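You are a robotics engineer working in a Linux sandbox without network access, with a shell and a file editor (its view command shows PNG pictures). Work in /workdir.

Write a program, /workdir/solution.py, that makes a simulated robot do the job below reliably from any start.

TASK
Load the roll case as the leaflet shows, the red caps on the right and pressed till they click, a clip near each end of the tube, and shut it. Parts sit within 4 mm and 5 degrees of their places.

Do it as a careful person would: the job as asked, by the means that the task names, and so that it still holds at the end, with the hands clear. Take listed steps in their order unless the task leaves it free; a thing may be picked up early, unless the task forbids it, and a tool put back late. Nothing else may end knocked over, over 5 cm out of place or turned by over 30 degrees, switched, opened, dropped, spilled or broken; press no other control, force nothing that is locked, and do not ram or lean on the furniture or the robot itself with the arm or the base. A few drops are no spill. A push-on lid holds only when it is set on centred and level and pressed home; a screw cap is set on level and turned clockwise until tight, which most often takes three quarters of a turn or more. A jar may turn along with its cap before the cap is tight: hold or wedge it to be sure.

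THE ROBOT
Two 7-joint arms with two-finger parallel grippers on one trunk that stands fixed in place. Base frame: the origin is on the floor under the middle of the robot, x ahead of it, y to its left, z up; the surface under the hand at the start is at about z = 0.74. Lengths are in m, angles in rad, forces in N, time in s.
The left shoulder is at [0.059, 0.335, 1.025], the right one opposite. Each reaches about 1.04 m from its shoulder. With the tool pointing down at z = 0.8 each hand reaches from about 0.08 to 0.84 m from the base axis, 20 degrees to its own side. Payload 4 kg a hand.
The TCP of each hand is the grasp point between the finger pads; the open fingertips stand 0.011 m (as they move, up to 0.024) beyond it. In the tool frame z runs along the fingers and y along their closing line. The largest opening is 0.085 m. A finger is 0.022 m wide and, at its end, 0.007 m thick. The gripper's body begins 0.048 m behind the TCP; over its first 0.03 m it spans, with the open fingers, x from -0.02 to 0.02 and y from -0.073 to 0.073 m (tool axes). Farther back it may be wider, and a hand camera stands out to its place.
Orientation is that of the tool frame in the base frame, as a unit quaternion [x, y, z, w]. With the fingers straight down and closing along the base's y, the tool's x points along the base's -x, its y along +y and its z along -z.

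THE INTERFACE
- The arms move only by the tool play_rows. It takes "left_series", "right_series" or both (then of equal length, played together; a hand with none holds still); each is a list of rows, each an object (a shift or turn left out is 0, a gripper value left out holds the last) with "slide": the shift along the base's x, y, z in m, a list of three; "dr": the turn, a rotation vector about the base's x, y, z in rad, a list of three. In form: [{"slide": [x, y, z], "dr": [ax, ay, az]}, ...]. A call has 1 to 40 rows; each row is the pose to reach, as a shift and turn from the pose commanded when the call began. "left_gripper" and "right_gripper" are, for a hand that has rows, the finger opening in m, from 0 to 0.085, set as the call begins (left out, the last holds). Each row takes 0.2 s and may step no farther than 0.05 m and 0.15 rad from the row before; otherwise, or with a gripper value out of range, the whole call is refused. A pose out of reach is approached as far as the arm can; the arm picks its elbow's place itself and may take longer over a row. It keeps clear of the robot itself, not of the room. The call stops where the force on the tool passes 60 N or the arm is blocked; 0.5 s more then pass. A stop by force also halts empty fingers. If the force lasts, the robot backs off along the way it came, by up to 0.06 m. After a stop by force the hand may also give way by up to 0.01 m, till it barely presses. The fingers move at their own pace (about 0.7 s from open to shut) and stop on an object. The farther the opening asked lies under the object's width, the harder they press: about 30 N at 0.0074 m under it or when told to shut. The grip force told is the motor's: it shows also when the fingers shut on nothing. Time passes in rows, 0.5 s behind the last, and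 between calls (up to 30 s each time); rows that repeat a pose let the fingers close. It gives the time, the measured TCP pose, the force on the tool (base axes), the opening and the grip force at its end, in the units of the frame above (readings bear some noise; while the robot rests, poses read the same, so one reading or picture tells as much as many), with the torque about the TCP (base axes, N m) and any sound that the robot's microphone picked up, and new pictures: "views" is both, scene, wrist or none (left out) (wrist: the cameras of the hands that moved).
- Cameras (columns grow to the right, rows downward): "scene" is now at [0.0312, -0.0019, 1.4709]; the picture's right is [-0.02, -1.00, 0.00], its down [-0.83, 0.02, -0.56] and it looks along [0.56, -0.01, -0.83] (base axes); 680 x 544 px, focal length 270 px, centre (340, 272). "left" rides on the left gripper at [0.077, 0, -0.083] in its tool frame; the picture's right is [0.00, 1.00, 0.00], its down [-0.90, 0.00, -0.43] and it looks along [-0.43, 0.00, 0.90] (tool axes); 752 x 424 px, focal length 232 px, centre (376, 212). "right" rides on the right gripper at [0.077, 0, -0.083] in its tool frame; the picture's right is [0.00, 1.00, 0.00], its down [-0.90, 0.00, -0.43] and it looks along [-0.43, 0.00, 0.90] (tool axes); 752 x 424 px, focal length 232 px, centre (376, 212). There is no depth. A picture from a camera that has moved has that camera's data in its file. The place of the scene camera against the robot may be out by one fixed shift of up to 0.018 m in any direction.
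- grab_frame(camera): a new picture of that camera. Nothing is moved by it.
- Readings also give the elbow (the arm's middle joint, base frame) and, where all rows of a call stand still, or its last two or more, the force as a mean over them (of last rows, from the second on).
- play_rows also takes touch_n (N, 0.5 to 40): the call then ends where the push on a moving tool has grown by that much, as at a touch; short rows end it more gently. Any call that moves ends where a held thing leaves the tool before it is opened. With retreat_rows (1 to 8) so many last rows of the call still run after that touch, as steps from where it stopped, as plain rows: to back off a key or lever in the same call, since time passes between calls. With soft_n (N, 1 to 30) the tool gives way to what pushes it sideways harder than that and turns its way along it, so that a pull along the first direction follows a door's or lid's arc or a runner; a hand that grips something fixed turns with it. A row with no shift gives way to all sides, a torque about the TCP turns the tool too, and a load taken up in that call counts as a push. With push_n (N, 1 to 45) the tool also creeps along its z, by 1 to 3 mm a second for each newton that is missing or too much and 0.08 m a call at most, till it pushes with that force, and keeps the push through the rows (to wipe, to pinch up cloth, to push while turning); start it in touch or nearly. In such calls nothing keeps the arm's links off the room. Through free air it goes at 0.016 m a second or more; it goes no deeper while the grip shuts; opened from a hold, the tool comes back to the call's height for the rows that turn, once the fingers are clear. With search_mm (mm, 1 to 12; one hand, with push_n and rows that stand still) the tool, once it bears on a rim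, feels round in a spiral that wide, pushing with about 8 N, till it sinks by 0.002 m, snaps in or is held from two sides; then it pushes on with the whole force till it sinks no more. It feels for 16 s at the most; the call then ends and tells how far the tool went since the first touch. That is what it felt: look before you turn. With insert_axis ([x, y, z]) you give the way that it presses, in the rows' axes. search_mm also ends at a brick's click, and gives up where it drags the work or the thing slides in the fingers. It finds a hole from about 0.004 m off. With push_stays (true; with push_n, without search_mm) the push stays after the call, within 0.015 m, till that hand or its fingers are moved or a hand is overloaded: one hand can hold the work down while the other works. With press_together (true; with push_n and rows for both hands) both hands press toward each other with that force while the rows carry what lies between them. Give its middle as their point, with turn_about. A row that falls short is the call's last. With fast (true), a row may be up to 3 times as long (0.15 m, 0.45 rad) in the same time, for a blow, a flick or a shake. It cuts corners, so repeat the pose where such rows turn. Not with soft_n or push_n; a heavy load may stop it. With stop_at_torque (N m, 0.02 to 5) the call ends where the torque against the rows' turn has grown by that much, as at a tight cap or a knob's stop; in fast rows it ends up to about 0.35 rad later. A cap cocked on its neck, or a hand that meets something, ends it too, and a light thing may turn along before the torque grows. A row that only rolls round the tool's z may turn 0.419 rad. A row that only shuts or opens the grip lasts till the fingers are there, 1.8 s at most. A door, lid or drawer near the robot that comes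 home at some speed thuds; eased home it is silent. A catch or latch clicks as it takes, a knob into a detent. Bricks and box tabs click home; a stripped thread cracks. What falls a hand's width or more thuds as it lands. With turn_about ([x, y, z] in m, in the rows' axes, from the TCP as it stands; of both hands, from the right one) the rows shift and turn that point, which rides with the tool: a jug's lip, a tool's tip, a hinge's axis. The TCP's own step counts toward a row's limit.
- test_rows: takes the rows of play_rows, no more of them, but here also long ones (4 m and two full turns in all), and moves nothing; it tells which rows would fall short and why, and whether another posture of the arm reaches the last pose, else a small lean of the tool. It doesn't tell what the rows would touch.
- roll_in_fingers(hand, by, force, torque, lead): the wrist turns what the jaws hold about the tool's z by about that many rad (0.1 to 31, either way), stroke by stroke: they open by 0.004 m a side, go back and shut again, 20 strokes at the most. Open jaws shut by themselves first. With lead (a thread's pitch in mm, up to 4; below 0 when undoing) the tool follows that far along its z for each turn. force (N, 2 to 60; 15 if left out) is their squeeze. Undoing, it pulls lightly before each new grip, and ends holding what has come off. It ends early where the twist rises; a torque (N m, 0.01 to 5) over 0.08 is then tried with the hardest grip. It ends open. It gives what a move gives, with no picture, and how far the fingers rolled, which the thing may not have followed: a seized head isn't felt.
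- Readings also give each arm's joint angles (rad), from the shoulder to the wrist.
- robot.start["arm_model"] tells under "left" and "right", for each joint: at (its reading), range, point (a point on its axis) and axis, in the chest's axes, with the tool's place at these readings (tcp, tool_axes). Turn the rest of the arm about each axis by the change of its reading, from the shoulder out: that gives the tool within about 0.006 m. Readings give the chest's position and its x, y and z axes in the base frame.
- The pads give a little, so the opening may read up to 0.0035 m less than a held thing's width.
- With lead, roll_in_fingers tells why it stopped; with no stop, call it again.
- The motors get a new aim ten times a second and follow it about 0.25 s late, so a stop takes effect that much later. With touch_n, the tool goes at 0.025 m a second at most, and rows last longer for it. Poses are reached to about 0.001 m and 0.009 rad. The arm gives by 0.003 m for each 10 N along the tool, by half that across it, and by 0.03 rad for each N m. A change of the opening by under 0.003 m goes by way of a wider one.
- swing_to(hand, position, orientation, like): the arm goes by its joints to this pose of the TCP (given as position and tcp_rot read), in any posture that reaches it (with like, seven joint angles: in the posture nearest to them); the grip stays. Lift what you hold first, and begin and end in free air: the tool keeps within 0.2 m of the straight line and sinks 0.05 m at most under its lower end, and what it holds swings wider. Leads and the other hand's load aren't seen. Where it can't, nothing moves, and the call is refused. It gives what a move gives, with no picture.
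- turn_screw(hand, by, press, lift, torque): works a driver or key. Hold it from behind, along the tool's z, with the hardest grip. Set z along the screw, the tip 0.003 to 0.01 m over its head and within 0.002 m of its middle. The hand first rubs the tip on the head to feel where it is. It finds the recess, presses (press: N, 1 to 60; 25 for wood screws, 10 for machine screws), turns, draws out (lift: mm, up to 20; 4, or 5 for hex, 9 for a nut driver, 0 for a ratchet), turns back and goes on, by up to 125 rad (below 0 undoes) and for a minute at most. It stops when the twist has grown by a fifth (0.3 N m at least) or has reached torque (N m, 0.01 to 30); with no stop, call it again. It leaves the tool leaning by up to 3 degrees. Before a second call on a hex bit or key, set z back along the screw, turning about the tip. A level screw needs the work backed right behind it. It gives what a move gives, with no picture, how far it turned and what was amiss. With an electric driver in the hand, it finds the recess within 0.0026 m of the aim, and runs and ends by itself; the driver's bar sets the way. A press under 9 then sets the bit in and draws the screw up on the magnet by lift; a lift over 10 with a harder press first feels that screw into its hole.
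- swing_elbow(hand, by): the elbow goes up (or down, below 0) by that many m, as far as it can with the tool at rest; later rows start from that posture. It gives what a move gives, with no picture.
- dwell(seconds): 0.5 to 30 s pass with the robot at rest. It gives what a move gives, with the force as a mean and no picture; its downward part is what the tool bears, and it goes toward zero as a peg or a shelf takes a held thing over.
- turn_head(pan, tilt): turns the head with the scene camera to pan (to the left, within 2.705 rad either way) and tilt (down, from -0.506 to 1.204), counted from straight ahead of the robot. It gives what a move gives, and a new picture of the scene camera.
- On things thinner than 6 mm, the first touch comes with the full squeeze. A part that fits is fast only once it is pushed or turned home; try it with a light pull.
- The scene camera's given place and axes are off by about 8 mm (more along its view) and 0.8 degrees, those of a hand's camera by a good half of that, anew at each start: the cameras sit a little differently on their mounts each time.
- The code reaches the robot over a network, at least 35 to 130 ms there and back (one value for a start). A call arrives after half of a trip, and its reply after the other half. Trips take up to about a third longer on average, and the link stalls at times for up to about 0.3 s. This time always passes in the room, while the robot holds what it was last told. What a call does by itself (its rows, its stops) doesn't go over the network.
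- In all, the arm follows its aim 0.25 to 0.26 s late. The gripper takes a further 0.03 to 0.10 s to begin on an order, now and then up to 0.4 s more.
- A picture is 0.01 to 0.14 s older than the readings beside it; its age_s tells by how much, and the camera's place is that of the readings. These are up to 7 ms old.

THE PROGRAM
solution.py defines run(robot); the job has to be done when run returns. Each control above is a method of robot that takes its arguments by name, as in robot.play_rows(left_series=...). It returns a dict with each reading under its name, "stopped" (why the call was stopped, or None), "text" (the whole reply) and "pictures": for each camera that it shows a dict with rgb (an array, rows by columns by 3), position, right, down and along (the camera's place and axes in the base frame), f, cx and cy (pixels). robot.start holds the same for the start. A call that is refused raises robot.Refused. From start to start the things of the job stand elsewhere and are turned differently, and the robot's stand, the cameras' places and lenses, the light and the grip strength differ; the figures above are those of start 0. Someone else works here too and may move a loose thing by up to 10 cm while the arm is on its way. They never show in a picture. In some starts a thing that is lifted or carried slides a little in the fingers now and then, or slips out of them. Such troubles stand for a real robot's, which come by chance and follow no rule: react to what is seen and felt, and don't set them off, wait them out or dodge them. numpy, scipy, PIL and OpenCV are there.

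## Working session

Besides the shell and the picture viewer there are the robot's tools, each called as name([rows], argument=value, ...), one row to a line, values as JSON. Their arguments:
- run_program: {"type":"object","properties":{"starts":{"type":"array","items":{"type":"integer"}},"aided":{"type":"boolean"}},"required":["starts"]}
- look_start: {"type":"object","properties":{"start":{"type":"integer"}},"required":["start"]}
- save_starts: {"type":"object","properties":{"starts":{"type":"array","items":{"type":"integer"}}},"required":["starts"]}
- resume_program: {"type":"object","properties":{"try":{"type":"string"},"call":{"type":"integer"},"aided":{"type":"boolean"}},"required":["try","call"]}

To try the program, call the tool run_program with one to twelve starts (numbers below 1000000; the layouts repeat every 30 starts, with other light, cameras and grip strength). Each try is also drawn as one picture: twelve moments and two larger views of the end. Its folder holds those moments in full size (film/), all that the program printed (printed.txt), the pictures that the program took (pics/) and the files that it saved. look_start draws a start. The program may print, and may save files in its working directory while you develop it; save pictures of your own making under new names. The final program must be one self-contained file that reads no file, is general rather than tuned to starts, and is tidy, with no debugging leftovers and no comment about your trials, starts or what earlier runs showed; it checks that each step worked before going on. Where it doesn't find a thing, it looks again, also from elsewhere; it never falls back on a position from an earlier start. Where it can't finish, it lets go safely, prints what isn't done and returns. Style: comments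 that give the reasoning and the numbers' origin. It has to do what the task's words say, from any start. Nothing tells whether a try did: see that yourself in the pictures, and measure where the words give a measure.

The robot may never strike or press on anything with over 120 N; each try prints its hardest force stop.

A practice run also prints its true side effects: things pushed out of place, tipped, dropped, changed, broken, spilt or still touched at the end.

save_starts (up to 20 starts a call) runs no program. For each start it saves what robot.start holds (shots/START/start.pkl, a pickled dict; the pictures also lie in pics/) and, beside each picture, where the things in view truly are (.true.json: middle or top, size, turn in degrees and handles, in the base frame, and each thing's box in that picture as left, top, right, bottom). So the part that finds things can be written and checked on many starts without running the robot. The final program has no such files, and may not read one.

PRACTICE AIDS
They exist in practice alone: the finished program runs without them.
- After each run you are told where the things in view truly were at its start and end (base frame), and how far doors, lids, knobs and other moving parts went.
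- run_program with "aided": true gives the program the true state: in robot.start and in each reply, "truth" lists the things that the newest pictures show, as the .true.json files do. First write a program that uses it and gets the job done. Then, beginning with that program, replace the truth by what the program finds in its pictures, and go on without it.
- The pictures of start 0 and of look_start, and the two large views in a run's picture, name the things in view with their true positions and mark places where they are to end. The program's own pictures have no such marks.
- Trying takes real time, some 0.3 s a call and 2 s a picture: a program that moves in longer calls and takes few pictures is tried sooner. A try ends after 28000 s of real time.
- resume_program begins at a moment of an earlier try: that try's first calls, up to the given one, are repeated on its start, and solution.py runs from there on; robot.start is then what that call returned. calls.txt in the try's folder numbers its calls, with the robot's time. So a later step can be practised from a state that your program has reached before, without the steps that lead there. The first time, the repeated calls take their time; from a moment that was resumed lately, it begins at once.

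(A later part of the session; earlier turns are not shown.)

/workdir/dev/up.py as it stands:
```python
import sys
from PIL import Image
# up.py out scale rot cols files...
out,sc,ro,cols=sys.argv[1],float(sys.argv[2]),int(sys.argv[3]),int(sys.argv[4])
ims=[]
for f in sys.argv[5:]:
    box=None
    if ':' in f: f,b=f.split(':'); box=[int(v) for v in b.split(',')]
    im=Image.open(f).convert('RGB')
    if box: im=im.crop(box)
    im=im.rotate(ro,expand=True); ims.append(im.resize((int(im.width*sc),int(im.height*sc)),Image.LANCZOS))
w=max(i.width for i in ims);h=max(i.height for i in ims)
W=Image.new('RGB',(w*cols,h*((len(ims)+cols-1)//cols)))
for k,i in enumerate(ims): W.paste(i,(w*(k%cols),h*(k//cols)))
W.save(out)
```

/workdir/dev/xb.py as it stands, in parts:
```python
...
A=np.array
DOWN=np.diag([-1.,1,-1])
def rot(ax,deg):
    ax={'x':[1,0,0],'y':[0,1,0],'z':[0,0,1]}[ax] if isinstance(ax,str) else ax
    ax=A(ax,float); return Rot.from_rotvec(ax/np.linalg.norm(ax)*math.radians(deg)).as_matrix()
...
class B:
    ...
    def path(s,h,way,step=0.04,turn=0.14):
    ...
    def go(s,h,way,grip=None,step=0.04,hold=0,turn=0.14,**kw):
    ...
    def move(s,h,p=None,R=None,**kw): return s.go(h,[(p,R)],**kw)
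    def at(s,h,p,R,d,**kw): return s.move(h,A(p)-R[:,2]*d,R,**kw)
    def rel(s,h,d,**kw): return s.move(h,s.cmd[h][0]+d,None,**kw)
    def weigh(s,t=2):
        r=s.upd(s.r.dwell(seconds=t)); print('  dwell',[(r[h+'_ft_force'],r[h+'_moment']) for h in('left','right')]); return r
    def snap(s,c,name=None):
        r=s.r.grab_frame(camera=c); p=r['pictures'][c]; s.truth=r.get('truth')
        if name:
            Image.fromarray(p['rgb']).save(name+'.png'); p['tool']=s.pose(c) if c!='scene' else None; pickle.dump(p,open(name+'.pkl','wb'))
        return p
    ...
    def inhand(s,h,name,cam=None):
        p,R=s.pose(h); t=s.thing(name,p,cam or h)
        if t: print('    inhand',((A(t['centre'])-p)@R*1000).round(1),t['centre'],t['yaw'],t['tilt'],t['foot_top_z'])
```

```bash
cd /workdir/runs/014_start0; cut -c1-135 printed.txt | grep -v "roll case\|parch" | tail -75; python ../../dev/up.py ../../dev/a.png 0.66 0 3 h0.png h1.png c0.png c1.png c2.png c3.png d185.png d176.png e0.png
```

```text
       roll spindle [79. -2. 44.] -178.0 90
r 112.4 [ 0.6012 -0.0153  0.85  ] e [0.4 0.3 0.1] 0.27 F [-0.6, 0.1, 0.7] M [-0.03, 0.0, -0.03] g 0.046 0.0  J [-0.5, 1.6, -1.4, 1.4, 0
       roll spindle [79. -2. 44.] -178.0 90
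r 115.9 [ 0.344 -0.142  0.953] e [ 3.1 -0.5  1.1] 0.41 F [0.4, -0.4, -0.1] M [0.01, 0.04, 0.02] g 0.0451 0.0  J [0.3, 0.5, -0.8, 1.8, 0
r 117.4 [ 0.3383 -0.1096  0.8148] e [ 0.4 -0.6  0.1] 0.22 F [-1.0, -0.9, -0.2] M [0.0, 0.02, -0.02] g 0.0451 0.0  J [0.5, 0.8, -0.7, 1.
       roll spindle [79. -2. 44.] -178.0 90
       roll spindle [79. -2. 44.] -178.0 90
   ! ["stopped in row 6 (right hand): the force on the tool changed by as much as was asked; the commanded pose now lies on the row's l
r 120.6 [ 0.3426 -0.134   0.7684] e [-0.3  3.4  6.7] 0.21 F [-0.3, -0.5, 0.6] M [-0.03, -0.02, 0.03] g 0.0451 0.1 STOP J [0.5, 0.9, -0.
       roll spindle [79. -2. 44.] -178.0 90
r 122.0 [ 0.3423 -0.1306  0.7751] e [0.  0.4 0.3] 0.43 F [-0.3, 0.7, 1.9] M [-0.03, -0.01, 0.0] g 0.0257 29.9  J [0.5, 0.9, -0.7, 1.9, 
r 123.1 [ 0.3423 -0.1306  0.8951] e [-0.7  1.3 -1.3] 0.49 F [-0.8, 1.0, -0.6] M [0.04, -0.01, 0.01] g 0.0257 15.1  J [0.4, 0.7, -0.8, 1
    inhand [ 1.6 -0.6 28.3] [0.343, -0.141, 0.868] 175.0 1 [0.858, 0.879]
       roll spindle [79. -2. 44.] -178.0 90
       spindle cap [-241.7  -95.   129. ] 175.0 1
r 126.7 [ 0.669  -0.2479  0.86  ] e [-0.  -0.3 -0.9] 0.47 F [-0.4, 0.7, 0.1] M [-0.08, 0.0, -0.01] g 0.0257 29.5  J [-0.7, 1.5, -1.3, 1
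r 128.1 [ 0.6691 -0.2492  0.7922] e [ 1.9 -0.5 -0.2] 0.31 F [0.7, -0.9, -0.1] M [-0.01, 0.02, 0.05] g 0.0257 29.5  J [-0.7, 1.6, -1.2, 
       roll spindle [79. -2. 44.] -178.0 90
       spindle cap [  80.9 -191.2   40. ] -177.0 90
r 129.5 [ 0.6688 -0.2423  0.7922] e [ 0.8 -0.9  0.2] 0.34 F [-1.0, -1.1, 1.2] M [0.02, 0.02, 0.02] g 0.0257 29.8  J [-0.7, 1.6, -1.2, 0
   L [-0.7, 0.9, 0.3] [0.644, 0.1536, 0.8062]
       roll spindle [79. -2. 44.] -178.0 90
       spindle cap [  79.1 -185.1   41. ] -177.0 90
r 130.8 [ 0.6687 -0.2393  0.7922] e [ 1.6 -2.   0.4] 0.4 F [0.4, -2.7, 3.4] M [0.1, 0.04, 0.0] g 0.0257 29.6  J [-0.7, 1.6, -1.2, 0.9, 
   L [-0.6, 1.8, 0.0] [0.6439, 0.154, 0.8064]
       roll spindle [79. -1. 44.] -178.0 90
       spindle cap [  80.2 -183.1   41. ] -177.0 91
r 132.2 [ 0.6686 -0.2363  0.7922] e [ 1.5 -3.   1.2] 0.3 F [1.3, -3.6, 3.6] M [0.1, 0.01, -0.01] g 0.0257 29.9  J [-0.7, 1.6, -1.2, 0.9
   L [-0.3, 2.9, 0.1] [0.6439, 0.1541, 0.8064]
       roll spindle [79. -1. 44.] -178.0 90
       spindle cap [  80.3 -181.1   42. ] -177.0 91
r 133.6 [ 0.6685 -0.2333  0.7922] e [ 1.3 -3.9  2.2] 0.3 F [-0.9, -3.6, 3.8] M [0.11, -0.03, 0.01] g 0.0257 29.5  J [-0.7, 1.6, -1.2, 0
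   L [0.2, 3.0, -0.3] [0.6439, 0.1545, 0.8064]
       roll spindle [79. -1. 44.] -178.0 90
       spindle cap [  80.3 -179.1   43. ] -177.0 91
l 135.0 [0.644  0.152  0.8055] e [-0.1  2.3  1. ] 0.18 F [-0.7, 4.2, 1.4] M [0.07, 0.02, 0.04] g 0.0073 0.1  J [0.7, 0.8, 0.5, 1.7, -0.
r 136.2 [ 0.6683 -0.2303  0.7922] e [ 1.1 -3.   2.3] 0.3 F [-0.5, -2.4, 3.2] M [0.08, -0.02, 0.0] g 0.0257 29.5  J [-0.7, 1.6, -1.2, 1.
   L [0.2, 4.8, 0.2] [0.6439, 0.1542, 0.8065]
       roll spindle [79. -1. 44.] -178.0 90
       spindle cap [  79.5 -175.1   43. ] -177.0 91
   ! ['heard: snap']
r 137.5 [ 0.6682 -0.2273  0.7922] e [ 1.2 -5.   3.4] 0.07 F [-2.6, -7.0, 6.0] M [-0.04, 0.03, 0.02] g 0.0257 29.8  J [-0.7, 1.6, -1.2, 
   L [-0.4, 5.1, 0.7] [0.6438, 0.1542, 0.8065]
       roll spindle [79. -1. 44.] -178.0 90
       spindle cap [  79.5 -174.1   44. ] -177.0 90
l 138.9 [0.6441 0.151  0.8055] e [0.1 3.3 1. ] 0.23 F [-1.0, 5.6, -0.3] M [0.07, -0.02, 0.03] g 0.0073 0.1  J [0.7, 0.8, 0.5, 1.7, -0.5
r 140.1 [ 0.6681 -0.2243  0.7922] e [ 1.2 -7.4  3. ] 0.14 F [-1.7, -10.1, 7.4] M [-0.04, -0.02, 0.13] g 0.0257 30.1  J [-0.7, 1.6, -1.2
   L [-0.4, 6.1, 0.5] [0.6444, 0.1548, 0.8062]
       roll spindle [79.1  0.  44. ] -178.0 90
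       spindle cap [  79.6 -173.1   44. ] -178.0 90
l 141.5 [0.6441 0.1494 0.8055] e [0.3 5.5 0.7] 0.41 F [-1.3, 7.9, 0.7] M [0.12, -0.02, 0.06] g 0.0073 0.1  J [0.7, 0.8, 0.5, 1.7, -0.5,
r 142.6 [ 0.668  -0.2213  0.7922] e [ 1.6 -8.8  3.2] 0.32 F [-4.2, -20.9, 10.4] M [-0.02, 0.08, 0.23] g 0.0257 29.8  J [-0.7, 1.6, -1.2
   L [-0.8, 8.7, 1.0] [0.6442, 0.1559, 0.8063]
       roll spindle [79.1  1.  44. ] -178.0 90
       spindle cap [  79.6 -172.1   44. ] -178.0 90
l 144.0 [0.6442 0.1467 0.8055] e [-0.1  9.1  0.8] 0.81 F [-0.8, 11.6, 0.8] M [0.16, 0.01, 0.06] g 0.0073 0.3  J [0.7, 0.8, 0.5, 1.7, -0
r 145.2 [ 0.6679 -0.2183  0.7922] e [  1.9 -10.    2.8] 1.16 F [-5.8, -31.4, 14.7] M [-0.09, 0.13, 0.1] g 0.0258 29.7  J [-0.7, 1.6, -1
   L [-0.8, 12.6, 1.3] [0.644, 0.1566, 0.8063]
       roll spindle [80.1  2.  44. ] -178.0 90
       spindle cap [  80.6 -171.1   44. ] -177.0 90
l 146.6 [0.6442 0.1524 0.8063] e [-0.2  4.4 -0.3] 0.3 F [-1.0, 16.0, 1.8] M [0.22, -0.02, 0.06] g 0.0073 0.0  J [0.7, 0.8, 0.5, 1.7, -0
r 147.8 [ 0.6678 -0.2153  0.7922] e [ 3.1 -2.6 -0.8] 0.47 F [-1.7, -34.4, 12.4] M [0.02, 0.08, 0.31] g 0.0258 30.0  J [-0.6, 1.6, -1.2,
   L [-1.8, 18.2, 1.4] [0.6443, 0.1587, 0.8059]
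       roll spindle [80.2  4.  44. ] -177.0 90
       spindle cap [  81.7 -169.2   44. ] -177.0 90
l 149.2 [0.6444 0.1469 0.8063] e [-0.1 11.6 -0.3] 1.04 F [-3.4, 24.4, 2.3] M [0.33, 0.0, 0.11] g 0.0073 0.0  J [0.7, 0.8, 0.5, 1.7, -0.
r 150.3 [ 0.6677 -0.2123  0.7922] e [ 3.2 -5.6 -0.8] 0.39 F [-3.1, -37.9, 14.4] M [0.09, 0.11, 0.39] g 0.0258 30.4  J [-0.6, 1.6, -1.2,
   L [-3.4, 23.1, 2.0] [0.6443, 0.1586, 0.806]
       roll spindle [80.2  4.  44. ] -177.0 90
       spindle cap [  81.7 -169.2   44. ] -177.0 90
r 151.7 [ 0.6677 -0.2123  0.7922] e [ 3.2 -0.2 -4.4] 0.47 F [-1.3, -32.0, 8.5] M [0.18, 0.19, -0.13] g 0.0502 14.2  J [-0.6, 1.6, -1.2,
   ! ['stopped in row 2 (right hand): the held thing left the tool; the commanded pose is now the measured one']
r 152.9 [ 0.6693 -0.2564  0.8156] e [ -1.   30.  -16.3] 1.04 F [7.0, -2.7, 2.1] M [0.14, 0.04, -0.04] g 0.0462 2.7 STOP J [-0.6, 1.6, -
       roll spindle [75.7 -9.8 44. ] -179.0 90
       spindle cap [  72.2 -182.8   44. ] -179.0 90
```

View /workdir/dev/a.png

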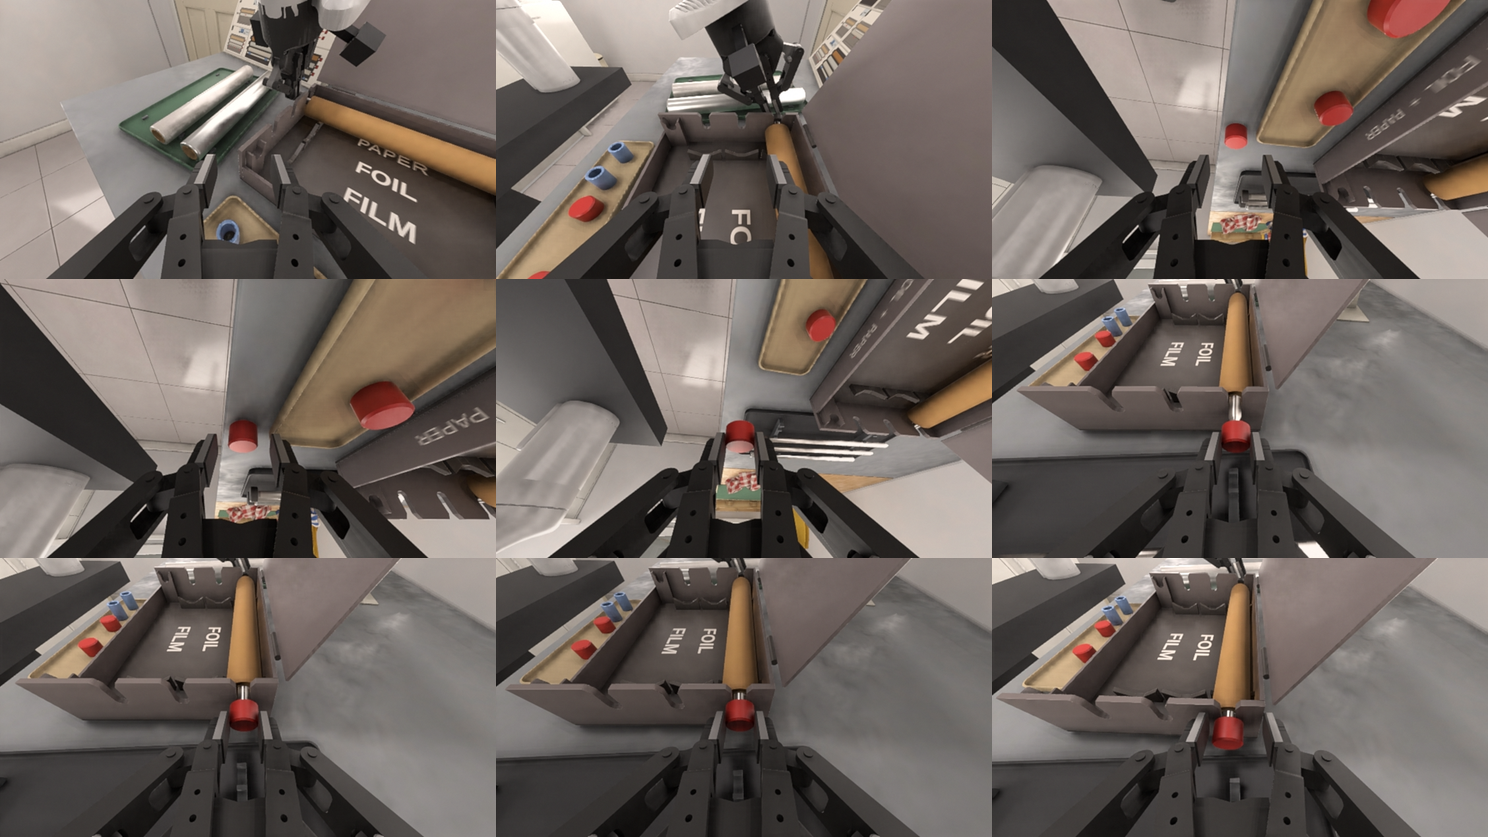

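```bash
cd /workdir; cat > solution.py <<'EOF'
import sys; sys.path.insert(0,'/workdir/dev')
from xb import *
def run(robot):
    b=B(robot)
    def st(cam='scene',name=None):
        b.snap(cam,name)
        for t in b.truth:
            if t['name'] in('guide tube','guide clip') and t['centre'][2]>0.77: print('      ',t['name'],t['centre'],t['yaw'],t['tilt'])
    R=rot('z',4)@DOWN; c=A([0.571,-0.41,0.764])
    b.at('right',c,R,0.15,grip=0.035); st('right','p0')
    b.at('right',c,R,0.014,touch_n=4); b.move('right',grip=0.0); b.rel('right',[0,0,0.15]); b.weigh(); st('right','p1'); b.inhand('right','guide tube')
    T=A([0.42,-0.08,0.98]); G=rot('z',-90)@DOWN
    c=A([0.405,0.076,0.759]); R=rot('z',0)@DOWN
    b.at('left',c,R,0.1,grip=0.035); st('left','k0')
    b.at('left',c,R,0.02,touch_n=4); st('left','k1'); b.move('left',grip=0.0); b.rel('left',[0,0,0.15]); b.inhand('left','guide clip'); st('left','k2')
    P=rot('x',-90)@rot('z',90)@DOWN
    b.go('left',[([0.42,0.25,0.98],rot('z',90)@DOWN),([0.42,0.25,0.98],P)])
    b.go('right',[([0.42,-0.3,1.0],G),(T+[0,0,0.014],G)]); st('left','m0'); st('right','m1')
    b.inhand('right','guide tube'); b.inhand('left','guide clip')
    E=T+[0,0.155,0]
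    b.at('left',E+[0,0.015+0.03,-0.02],P,0.02); st('left','m2')
    b.at('left',E+[0,0.015+0.005,0],P,0.02); st('left','m3'); st('scene','m4')
    for d in (-2,-6,-12,-20,-40,-58):
        r=b.at('left',E+[0,0.015+d/1000,0],P,0.02,hold=2,step=0.01); print('  R',r['right_ft_force'],r['right_moment']); st('left',f'n{-d}')
        if abs(r['left_ft_force'][1])>12: break
EOF
```

```text
(no output)
```

run_program(starts=[0], aided=true)

```text
start 0: the program ran to its end; ended at 43 s after 39 calls; force stops 0; side effects: wd guide is still touched; wd clip0 is still touched; picture: runs/015_start0/film.png
truly, at the start (base frame, m): roll case middle [0.582, -0.036, 0.774], turned -88.0 degrees; clear film roll middle [0.57, 0.298, 0.762], turned -78.0 degrees; aluminium foil roll middle [0.585, 0.23, 0.762], turned -78.0 degrees; parchment roll middle [0.555, 0.367, 0.763], turned -78.0 degrees; roll spindle middle [0.559, -0.266, 0.764], turned -86.0 degrees; roll spindle middle [0.563, -0.314, 0.764], turned -86.0 degrees; roll spindle middle [0.567, -0.362, 0.764], turned -86.0 degrees; guide tube middle [0.571, -0.41, 0.764], turned -86.0 degrees; guide clip middle [0.405, 0.076, 0.759], turned -90.0 degrees; guide clip middle [0.405, 0.03, 0.759], turned -90.0 degrees; spindle cap middle [0.41, -0.009, 0.754], turned -163.0 degrees; spindle cap middle [0.421, -0.081, 0.754], turned 11.0 degrees; spindle cap middle [0.344, -0.142, 0.75], turned 175.0 degrees; roll case lid middle [0.74, -0.03, 0.917], turned to 112.0 degrees (shut 0.0, open 112.0); roll tray middle [0.57, 0.298, 0.745], turned -78.0 degrees; spindle tray middle [0.565, -0.337, 0.752], turned -86.0 degrees
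truly, at the end (base frame, m): roll case middle [0.582, -0.036, 0.774], turned -88.0 degrees; clear film roll middle [0.57, 0.298, 0.762], turned -78.0 degrees; aluminium foil roll middle [0.585, 0.23, 0.762], turned -78.0 degrees; parchment roll middle [0.555, 0.367, 0.763], turned -78.0 degrees; roll spindle middle [0.559, -0.267, 0.764], turned -86.0 degrees; roll spindle middle [0.563, -0.314, 0.764], turned -86.0 degrees; roll spindle middle [0.567, -0.362, 0.764], turned -86.0 degrees; guide tube middle [0.419, -0.083, 0.979], turned 180.0 degrees; guide clip middle [0.42, 0.031, 0.979], turned -1.0 degrees; guide clip middle [0.405, 0.03, 0.759], turned -90.0 degrees; spindle cap middle [0.41, -0.009, 0.754], turned -163.0 degrees; spindle cap middle [0.421, -0.081, 0.754], turned 11.0 degrees; spindle cap middle [0.344, -0.142, 0.75], turned 175.0 degrees; fittings tray middle [0.405, -0.02, 0.745], turned -90.0 degrees; roll case lid middle [0.74, -0.03, 0.917], turned to 112.0 degrees (shut 0.0, open 112.0); roll tray middle [0.57, 0.298, 0.745], turned -78.0 degrees
truly, parts that move: roll case lid turns from 0 (shut) to 112 (open) degrees: 112 at the start, 112 to 112 on the way, 112 at the end
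0 90
       guide clip [0.42, 0.23, 0.98] -1.0 90
    inhand [ 0.8  0.  14.8] [0.418, -0.082, 0.979] -180.0 90 [0.971, 0.987]
    inhand [-0.7  0.3 20.2] [0.42, 0.23, 0.979] -1.0 90 [0.969, 0.99]
l 33.3 [0.42 0.14 0.96] e [-2.1 -0.3 -1.1] 0.28 F [0.3, 0.0, 0.1] M [0.01, 0.01, 0.02] g 0.0207 30.0  J [-0.8, 1.1, -0.7, 2.1, -1.0, 1.1, 2.8]
       guide tube [0.418, -0.083, 0.979] -180.0 90
       guide clip [0.418, 0.12, 0.959] -1.0 90
l 34.2 [0.42  0.115 0.98 ] e [-1.2  0.3 -0.5] 0.28 F [0.1, 0.1, -0.5] M [-0.03, 0.0, -0.03] g 0.0207 30.1  J [-0.8, 1.1, -0.7, 2.1, -1.1, 1.0, 2.8]
       guide tube [0.418, -0.082, 0.979] -180.0 90
       guide clip [0.419, 0.095, 0.979] -1.0 90
       guide tube [0.418, -0.082, 0.979] -180.0 90
       guide clip [0.419, 0.096, 0.979] -1.0 90
l 35.8 [0.42  0.108 0.98 ] e [-0.8  0.7 -0.9] 0.28 F [0.0, -0.2, 0.2] M [-0.01, -0.01, -0.01] g 0.0207 29.9  J [-0.7, 1.1, -0.7, 2.1, -1.1, 1.0, 2.8]
  R [0.0, 1.5, -0.5] [0.0, 0.0, 0.0]
       guide tube [0.418, -0.082, 0.979] -180.0 90
       guide clip [0.419, 0.089, 0.979] -1.0 90
l 37.2 [0.42  0.104 0.98 ] e [-0.9 -0.4  0.2] 0.28 F [-1.0, 1.2, 0.3] M [0.01, 0.0, -0.03] g 0.0207 29.8  J [-0.7, 1.1, -0.7, 2.1, -1.1, 1.0, 2.8]
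  R [0.6, 0.0, -1.6] [-0.04, -0.02, -0.1]
       guide tube [0.418, -0.083, 0.979] 180.0 90
       guide clip [0.419, 0.084, 0.98] -1.0 90
l 38.5 [0.42  0.098 0.98 ] e [-0.9 -0.7 -0.3] 0.28 F [-0.6, 0.1, 0.4] M [0.02, -0.03, -0.02] g 0.0207 29.5  J [-0.7, 1.1, -0.7, 2.1, -1.1, 1.0, 2.8]
  R [0.2, -0.4, -0.1] [0.0, 0.01, -0.06]
       guide tube [0.418, -0.082, 0.979] 180.0 90
       guide clip [0.419, 0.078, 0.98] -1.0 90
l 39.9 [0.42 0.09 0.98] e [-0.6 -0.2 -0.5] 0.28 F [0.0, -0.8, -0.4] M [-0.01, -0.01, -0.02] g 0.0207 30.3  J [-0.7, 1.1, -0.7, 2.1, -1.1, 1.0, 2.8]
  R [0.2, 0.0, -1.3] [0.0, -0.01, -0.08]
       guide tube [0.418, -0.082, 0.979] 180.0 90
       guide clip [0.419, 0.07, 0.98] -1.0 90
l 41.6 [0.42 0.07 0.98] e [-0.1 -1.2  0.1] 0.28 F [-0.6, -0.4, -0.4] M [-0.03, -0.05, -0.04] g 0.0207 29.5  J [-0.7, 1.1, -0.8, 2.1, -1.2, 0.9, 2.9]
  R [0.1, -0.1, 0.1] [0.11, -0.03, -0.08]
       guide tube [0.419, -0.082, 0.98] 180.0 90
       guide clip [0.42, 0.049, 0.98] -1.0 90
l 43.2 [0.42  0.052 0.98 ] e [ 0.2 -1.  -0.7] 0.25 F [-1.5, -0.3, 0.3] M [0.0, 0.01, 0.01] g 0.0207 29.3  J [-0.6, 1.1, -0.8, 2.1, -1.3, 0.9, 2.9]
  R [1.0, -0.3, -0.2] [0.02, -0.02, -0.16]
       guide tube [0.419, -0.083, 0.979] 180.0 90
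       guide clip [0.42, 0.031, 0.979] -1.0 90
```

```bash
cd /workdir/runs/015_start0; cut -c1-135 printed.txt | head -30; python ../../dev/up.py ../../dev/a.png 0.66 0 3 p0.png p1.png k0.png k1.png k2.png m0.png m1.png m2.png m3.png n6.png n58.png m4.png:0,0,680,424
```

```text
r 1.8 [ 0.571 -0.41   0.914] e [-1.  -0.1 -0.3] 0.53 F [0.1, 0.4, 0.8] M [-0.02, -0.03, 0.01] g 0.0351 0.2  J [-0.7, 0.9, -1.2, 1.4, 0.
r 8.0 [ 0.571 -0.41   0.778] e [-0.3 -0.5  0.7] 0.26 F [-0.5, -0.2, -0.3] M [-0.01, 0.0, -0.01] g 0.0351 0.0  J [-0.7, 1.1, -1.1, 1.6, 
r 9.1 [ 0.571 -0.41   0.778] e [ 0.3 -0.2  1. ] 0.35 F [-0.6, 1.4, -0.3] M [0.05, -0.01, 0.05] g 0.0139 29.6  J [-0.7, 1.1, -1.1, 1.6, 
r 10.5 [ 0.571 -0.41   0.928] e [ 0.5 -0.3 -0.3] 0.26 F [-0.5, -0.2, -1.6] M [-0.01, 0.01, 0.01] g 0.0139 29.6  J [-0.7, 0.9, -1.2, 1.4
  dwell [([-0.2, -0.3, 0.5], [0.01, -0.01, -0.02]), ([0.8, 0.4, -1.1], [-0.01, 0.01, 0.04])]
       guide tube [0.571, -0.41, 0.913] -86.0 90
    inhand [ 0.7 -0.2 14.4] [0.571, -0.41, 0.913] -86.0 90 [0.905, 0.92]
l 15.1 [0.405 0.076 0.859] e [-0.9 -2.  -0.5] 0.11 F [-0.1, -0.4, -0.5] M [0.0, 0.0, 0.02] g 0.0352 0.2  J [0.2, 0.6, -0.7, 1.8, 0.5, 0
       guide tube [0.571, -0.41, 0.913] -86.0 90
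l 19.0 [0.405 0.076 0.779] e [-0.1 -2.8 -0.3] 0.26 F [0.6, 0.1, -0.2] M [-0.01, 0.0, -0.03] g 0.0352 0.2  J [0.2, 0.8, -0.6, 1.9, 0.6, 
       guide tube [0.571, -0.41, 0.913] -86.0 90
l 20.2 [0.405 0.076 0.779] e [-0.1 -2.7 -0.2] 0.26 F [0.0, 0.5, 0.1] M [-0.02, -0.01, -0.01] g 0.0207 29.7  J [0.2, 0.8, -0.6, 1.9, 0.6
l 21.5 [0.405 0.076 0.929] e [-0.6  1.1 -0.3] 0.26 F [0.8, 0.2, -0.1] M [-0.01, 0.02, 0.0] g 0.0207 29.7  J [0.1, 0.5, -0.8, 1.7, 0.4, 
    inhand [-0.6 -0.  19.7] [0.405, 0.077, 0.909] -90.0 0 [0.893, 0.924]
       guide tube [0.571, -0.41, 0.913] -86.0 90
       guide clip [0.405, 0.077, 0.909] -90.0 0
l 27.1 [0.42 0.25 0.98] e [0.5 0.1 0.2] 0.16 F [0.8, -0.2, -0.7] M [0.03, 0.0, 0.03] g 0.0207 29.9  J [-1.0, 1.0, -0.6, 1.9, -0.8, 1.4,
r 31.5 [ 0.42  -0.08   0.994] e [-2.  -2.9 -0.2] 0.36 F [-0.6, -0.4, -0.1] M [-0.02, 0.02, 0.01] g 0.0139 30.1  J [-0.0, 0.5, -1.0, 1.6
       guide tube [0.418, -0.082, 0.979] -180.0 90
       guide clip [0.42, 0.23, 0.98] -1.0 90
       guide tube [0.418, -0.082, 0.979] -180.0 90
       guide clip [0.42, 0.23, 0.98] -1.0 90
    inhand [ 0.8  0.  14.8] [0.418, -0.082, 0.979] -180.0 90 [0.971, 0.987]
    inhand [-0.7  0.3 20.2] [0.42, 0.23, 0.979] -1.0 90 [0.969, 0.99]
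l 33.3 [0.42 0.14 0.96] e [-2.1 -0.3 -1.1] 0.28 F [0.3, 0.0, 0.1] M [0.01, 0.01, 0.02] g 0.0207 30.0  J [-0.8, 1.1, -0.7, 2.1, -1.0, 1.
       guide tube [0.418, -0.083, 0.979] -180.0 90
       guide clip [0.418, 0.12, 0.959] -1.0 90
l 34.2 [0.42  0.115 0.98 ] e [-1.2  0.3 -0.5] 0.28 F [0.1, 0.1, -0.5] M [-0.03, 0.0, -0.03] g 0.0207 30.1  J [-0.8, 1.1, -0.7, 2.1, -1.
       guide tube [0.418, -0.082, 0.979] -180.0 90
       guide clip [0.419, 0.095, 0.979] -1.0 90
```

View /workdir/dev/a.png

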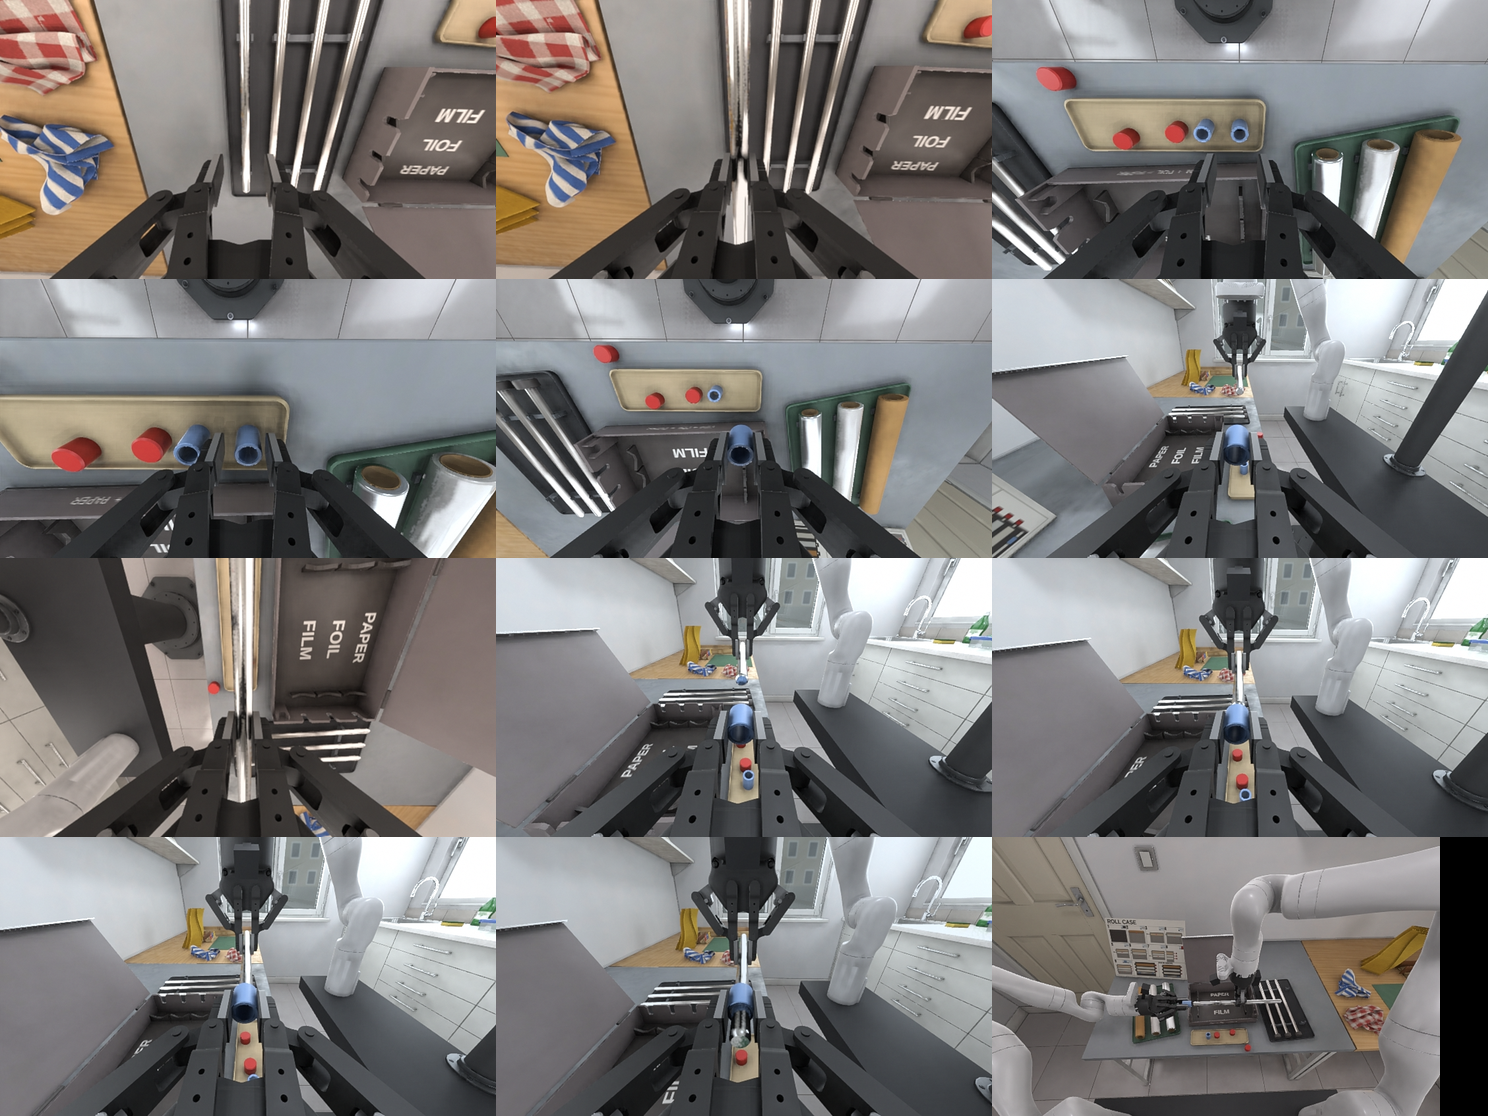

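```bash
cd /workdir; cat > solution.py <<'EOF'
import sys; sys.path.insert(0,'/workdir/dev')
from xb import *
def run(robot):
    b=B(robot)
    C=A([0.582,-0.036,0.74]); Y=rot('z',2.15)
    def at(x,y,z): return C+Y@A([x,y,z])/1000
    def st(cam='scene',name=None):
        b.snap(cam,name)
        for t in b.truth:
            if t['name'] in('guide tube','guide clip') and t['centre'][2]>0.77: print('      ',t['name'],t['centre'],((A(t['centre'])-C)@Y*1000).round(1),t['yaw'],t['tilt'])
            if t['name']=='roll case lid' and t['now']<112: print('     lid',t['now'])
    P=rot('x',-90)@rot('z',90)@DOWN
    b.move('left',grip=0.035); b.rel('left',[0,0.12,0]); st('left','r0')
    T=A([0.42,-0.08,0.98]); G=rot('z',-270)@DOWN
    c=A([0.405,0.03,0.759]); R=rot('z',0)@DOWN
    b.go('left',[([0.42,0.25,0.98],rot('z',90)@DOWN)])
    b.go('right',[([0.42,-0.3,1.0],rot('z',-180)@DOWN),([0.42,-0.3,1.0],G)]); st()
    b.at('left',c,R,0.1,grip=0.035)
    b.at('left',c,R,0.02,touch_n=4); b.move('left',grip=0.0); b.rel('left',[0,0,0.15]); b.inhand('left','guide clip')
    b.go('left',[([0.42,0.25,0.98],rot('z',90)@DOWN),([0.42,0.25,0.98],P)])
    b.go('right',[(T+[0,0,0.014],G)]); st('left','m0'); st('right','m1')
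    E=T+[0,0.155,0]
    for off in ([0.004,0,0],[0,0,-0.004],[0.003,0,0],[0,0,-0.003],[0.002,0,0],[0,0,-0.002],[0,0,0]):
        b.at('left',E+[0,0.015+0.004,0]+off,P,0.02); st('left')
        r=b.at('left',E+[0,0.015-0.012,0]+off,P,0.02,touch_n=3,step=0.004); print('  R',r['right_ft_force'],r['right_moment']); st('left')
    b.at('left',E+[0,0.015-0.058,0],P,0.02,step=0.01)
    b.move('left',grip=0.035); b.rel('left',[0,0.12,0]); st('left','r1')
    b.go('left',[([0.4,0.35,1.0],rot('z',90)@DOWN)])
    G=Y@rot('z',-270)@DOWN
    b.at('right',at(-91,0,90),G,0.014); st('right','t0')
    b.at('right',at(-91,0,49),G,0.014,touch_n=3,step=0.01); st('right','t1')
    b.move('right',grip=0.025); b.rel('right',[0,0,0.1]); st('right','t2')
    G=Y@rot('z',-90)@DOWN
    def edge(a,r=224): return at(112-r*math.cos(math.radians(a)),-60,68+r*math.sin(math.radians(a)))
    G=Y@rot('y',-10)@rot('z',-90)@DOWN
    b.go('right',[(at(-50,-100,330),Y@rot('z',-180)@DOWN),(at(0,-60,330),G)],grip=0.05)
    b.at('right',edge(112),G,0.05); st('right','l0')
    b.at('right',edge(112),G,0.0,touch_n=4); st('right','l1')
    for a in (105,98,90,80,70,60):
        G=Y@rot('y',-10-(112-a)*0.4)@rot('z',-90)@DOWN
        b.at('right',edge(a),G,0.0,hold=5,step=0.02); st('right',f'l{a}')
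EOF
```

```text
(no output)
```

resume_program(try="015_start0", call=39, aided=true)

```text
start 0: the program ran to its end; ended at 125 s after 72 calls; force stops 0; side effects: none; picture: runs/016_start0/film.png
truly, at the start (base frame, m): roll case middle [0.582, -0.036, 0.774], turned -88.0 degrees; clear film roll middle [0.57, 0.298, 0.762], turned -78.0 degrees; aluminium foil roll middle [0.585, 0.23, 0.762], turned -78.0 degrees; parchment roll middle [0.555, 0.367, 0.763], turned -78.0 degrees; roll spindle middle [0.559, -0.266, 0.764], turned -86.0 degrees; roll spindle middle [0.563, -0.314, 0.764], turned -86.0 degrees; roll spindle middle [0.567, -0.362, 0.764], turned -86.0 degrees; guide tube middle [0.571, -0.41, 0.764], turned -86.0 degrees; guide clip middle [0.405, 0.076, 0.759], turned -90.0 degrees; guide clip middle [0.405, 0.03, 0.759], turned -90.0 degrees; spindle cap middle [0.41, -0.009, 0.754], turned -163.0 degrees; spindle cap middle [0.421, -0.081, 0.754], turned 11.0 degrees; spindle cap middle [0.344, -0.142, 0.75], turned 175.0 degrees; roll case lid middle [0.74, -0.03, 0.917], turned to 112.0 degrees (shut 0.0, open 112.0); roll tray middle [0.57, 0.298, 0.745], turned -78.0 degrees; spindle tray middle [0.565, -0.337, 0.752], turned -86.0 degrees
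truly, at the end (base frame, m): roll case middle [0.613, -0.033, 0.774], turned -82.0 degrees; clear film roll middle [0.57, 0.298, 0.762], turned -78.0 degrees; aluminium foil roll middle [0.585, 0.23, 0.762], turned -78.0 degrees; parchment roll middle [0.555, 0.367, 0.763], turned -78.0 degrees; roll spindle middle [0.559, -0.267, 0.764], turned -86.0 degrees; roll spindle middle [0.563, -0.314, 0.764], turned -86.0 degrees; roll spindle middle [0.567, -0.362, 0.764], turned -86.0 degrees; guide tube middle [0.525, -0.045, 0.792], turned 8.0 degrees; guide clip middle [0.541, -0.16, 0.791], turned -172.0 degrees; guide clip middle [0.509, 0.065, 0.791], turned 8.0 degrees; spindle cap middle [0.41, -0.009, 0.754], turned -164.0 degrees; spindle cap middle [0.421, -0.081, 0.754], turned 11.0 degrees; spindle cap middle [0.344, -0.142, 0.75], turned 175.0 degrees; roll case lid middle [0.607, -0.034, 0.81], turned to -0.0 degrees (shut 0.0, open 112.0); roll tray middle [0.57, 0.298, 0.745], turned -78.0 degrees; fittings tray middle [0.405, -0.02, 0.745], turned -90.0 degrees
truly, parts that move: roll case lid turns from 0 (shut) to 112 (open) degrees: 112 at the start, -0 to 112 on the way, -0 at the end
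1.1, -0.9, 0.0, 0.9, 1.8, 1.2]
       guide tube [0.493, -0.041, 0.792] [-89.1  -1.7  52. ] 2.0 90
       guide clip [0.497, -0.156, 0.791] [ -89.4 -116.7   51. ] -178.0 90
       guide clip [0.489, 0.07, 0.791] [-89.  109.4  51. ] 2.0 90
r 112.9 [ 0.7541 -0.0896  1.0244] e [ 0.1 -0.6  4.8] 0.45 F [0.2, -0.1, 6.1] M [-0.03, -0.13, -0.01] g 0.0511 1.2  J [0.3, 1.1, -1.0, 0.1, 1.0, 1.7, 1.2]
       guide tube [0.493, -0.041, 0.792] [-89.1  -1.7  52. ] 2.0 90
       guide clip [0.498, -0.156, 0.791] [ -88.4 -116.8   51. ] -178.0 90
       guide clip [0.489, 0.07, 0.791] [-89.  109.4  51. ] 2.0 90
r 115.3 [ 0.7273 -0.0906  1.0298] e [ 1.1 -0.3  5.8] 1.02 F [2.1, 0.2, 7.4] M [-0.08, -0.25, -0.02] g 0.0517 2.6  J [0.1, 1.0, -1.0, 0.6, 1.0, 1.5, 0.9]
       guide tube [0.493, -0.041, 0.792] [-89.1  -1.7  52. ] 2.0 90
       guide clip [0.498, -0.156, 0.791] [ -88.4 -116.8   51. ] -178.0 90
       guide clip [0.489, 0.07, 0.791] [-89.  109.4  51. ] 2.0 90
     lid 105.7
r 117.5 [ 0.6962 -0.0918  1.032 ] e [ 0.8 -0.5  8. ] 1.34 F [1.3, -2.2, 10.2] M [-0.07, -0.34, -0.11] g 0.0521 4.4  J [0.0, 0.9, -1.1, 0.9, 1.0, 1.4, 0.8]
       guide tube [0.493, -0.041, 0.792] [-89.1  -1.7  52. ] 2.0 90
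       guide clip [0.498, -0.156, 0.791] [ -88.4 -116.8   51. ] -178.0 90
       guide clip [0.489, 0.07, 0.791] [-89.  109.4  51. ] 2.0 90
     lid 97.8
r 119.9 [ 0.6573 -0.0932  1.0286] e [ 1.2 -0.4 10.8] 1.48 F [0.5, -5.4, 24.4] M [0.0, -0.81, -0.12] g 0.0533 9.1  J [-0.0, 0.8, -1.1, 1.2, 1.0, 1.3, 0.6]
       guide tube [0.493, -0.041, 0.792] [-89.1  -1.7  52. ] 2.0 90
       guide clip [0.498, -0.156, 0.791] [ -88.4 -116.8   51. ] -178.0 90
       guide clip [0.489, 0.07, 0.791] [-89.  109.4  51. ] 2.0 90
     lid 88.3
r 122.3 [ 0.6196 -0.0946  1.0185] e [ -3.7   2.  -18.5] 3.13 F [-1.0, -0.9, -0.1] M [0.0, 0.0, 0.01] g 0.051 0.9  J [-0.1, 0.7, -1.1, 1.4, 1.0, 1.2, 0.5]
       guide tube [0.525, -0.045, 0.792] [-57.3  -6.9  52. ] 8.0 90
       guide clip [0.541, -0.16, 0.791] [ -45.6 -122.4   51. ] -172.0 90
       guide clip [0.509, 0.065, 0.791] [-69.2 103.7  51. ] 8.0 90
     lid 55.2
   ! ['heard: click']
r 124.5 [ 0.5843 -0.096   1.002 ] e [0.2 0.1 0.3] 0.51 F [-0.4, 0.3, 0.0] M [0.02, 0.01, -0.03] g 0.0504 0.1  J [-0.1, 0.6, -1.1, 1.7, 1.1, 1.0, 0.3]
       guide tube [0.525, -0.045, 0.792] [-57.3  -6.9  52. ] 8.0 90
       guide clip [0.541, -0.16, 0.791] [ -45.6 -122.4   51. ] -172.0 90
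       guide clip [0.509, 0.065, 0.791] [-69.2 103.7  51. ] 8.0 90
     lid -0.0
```

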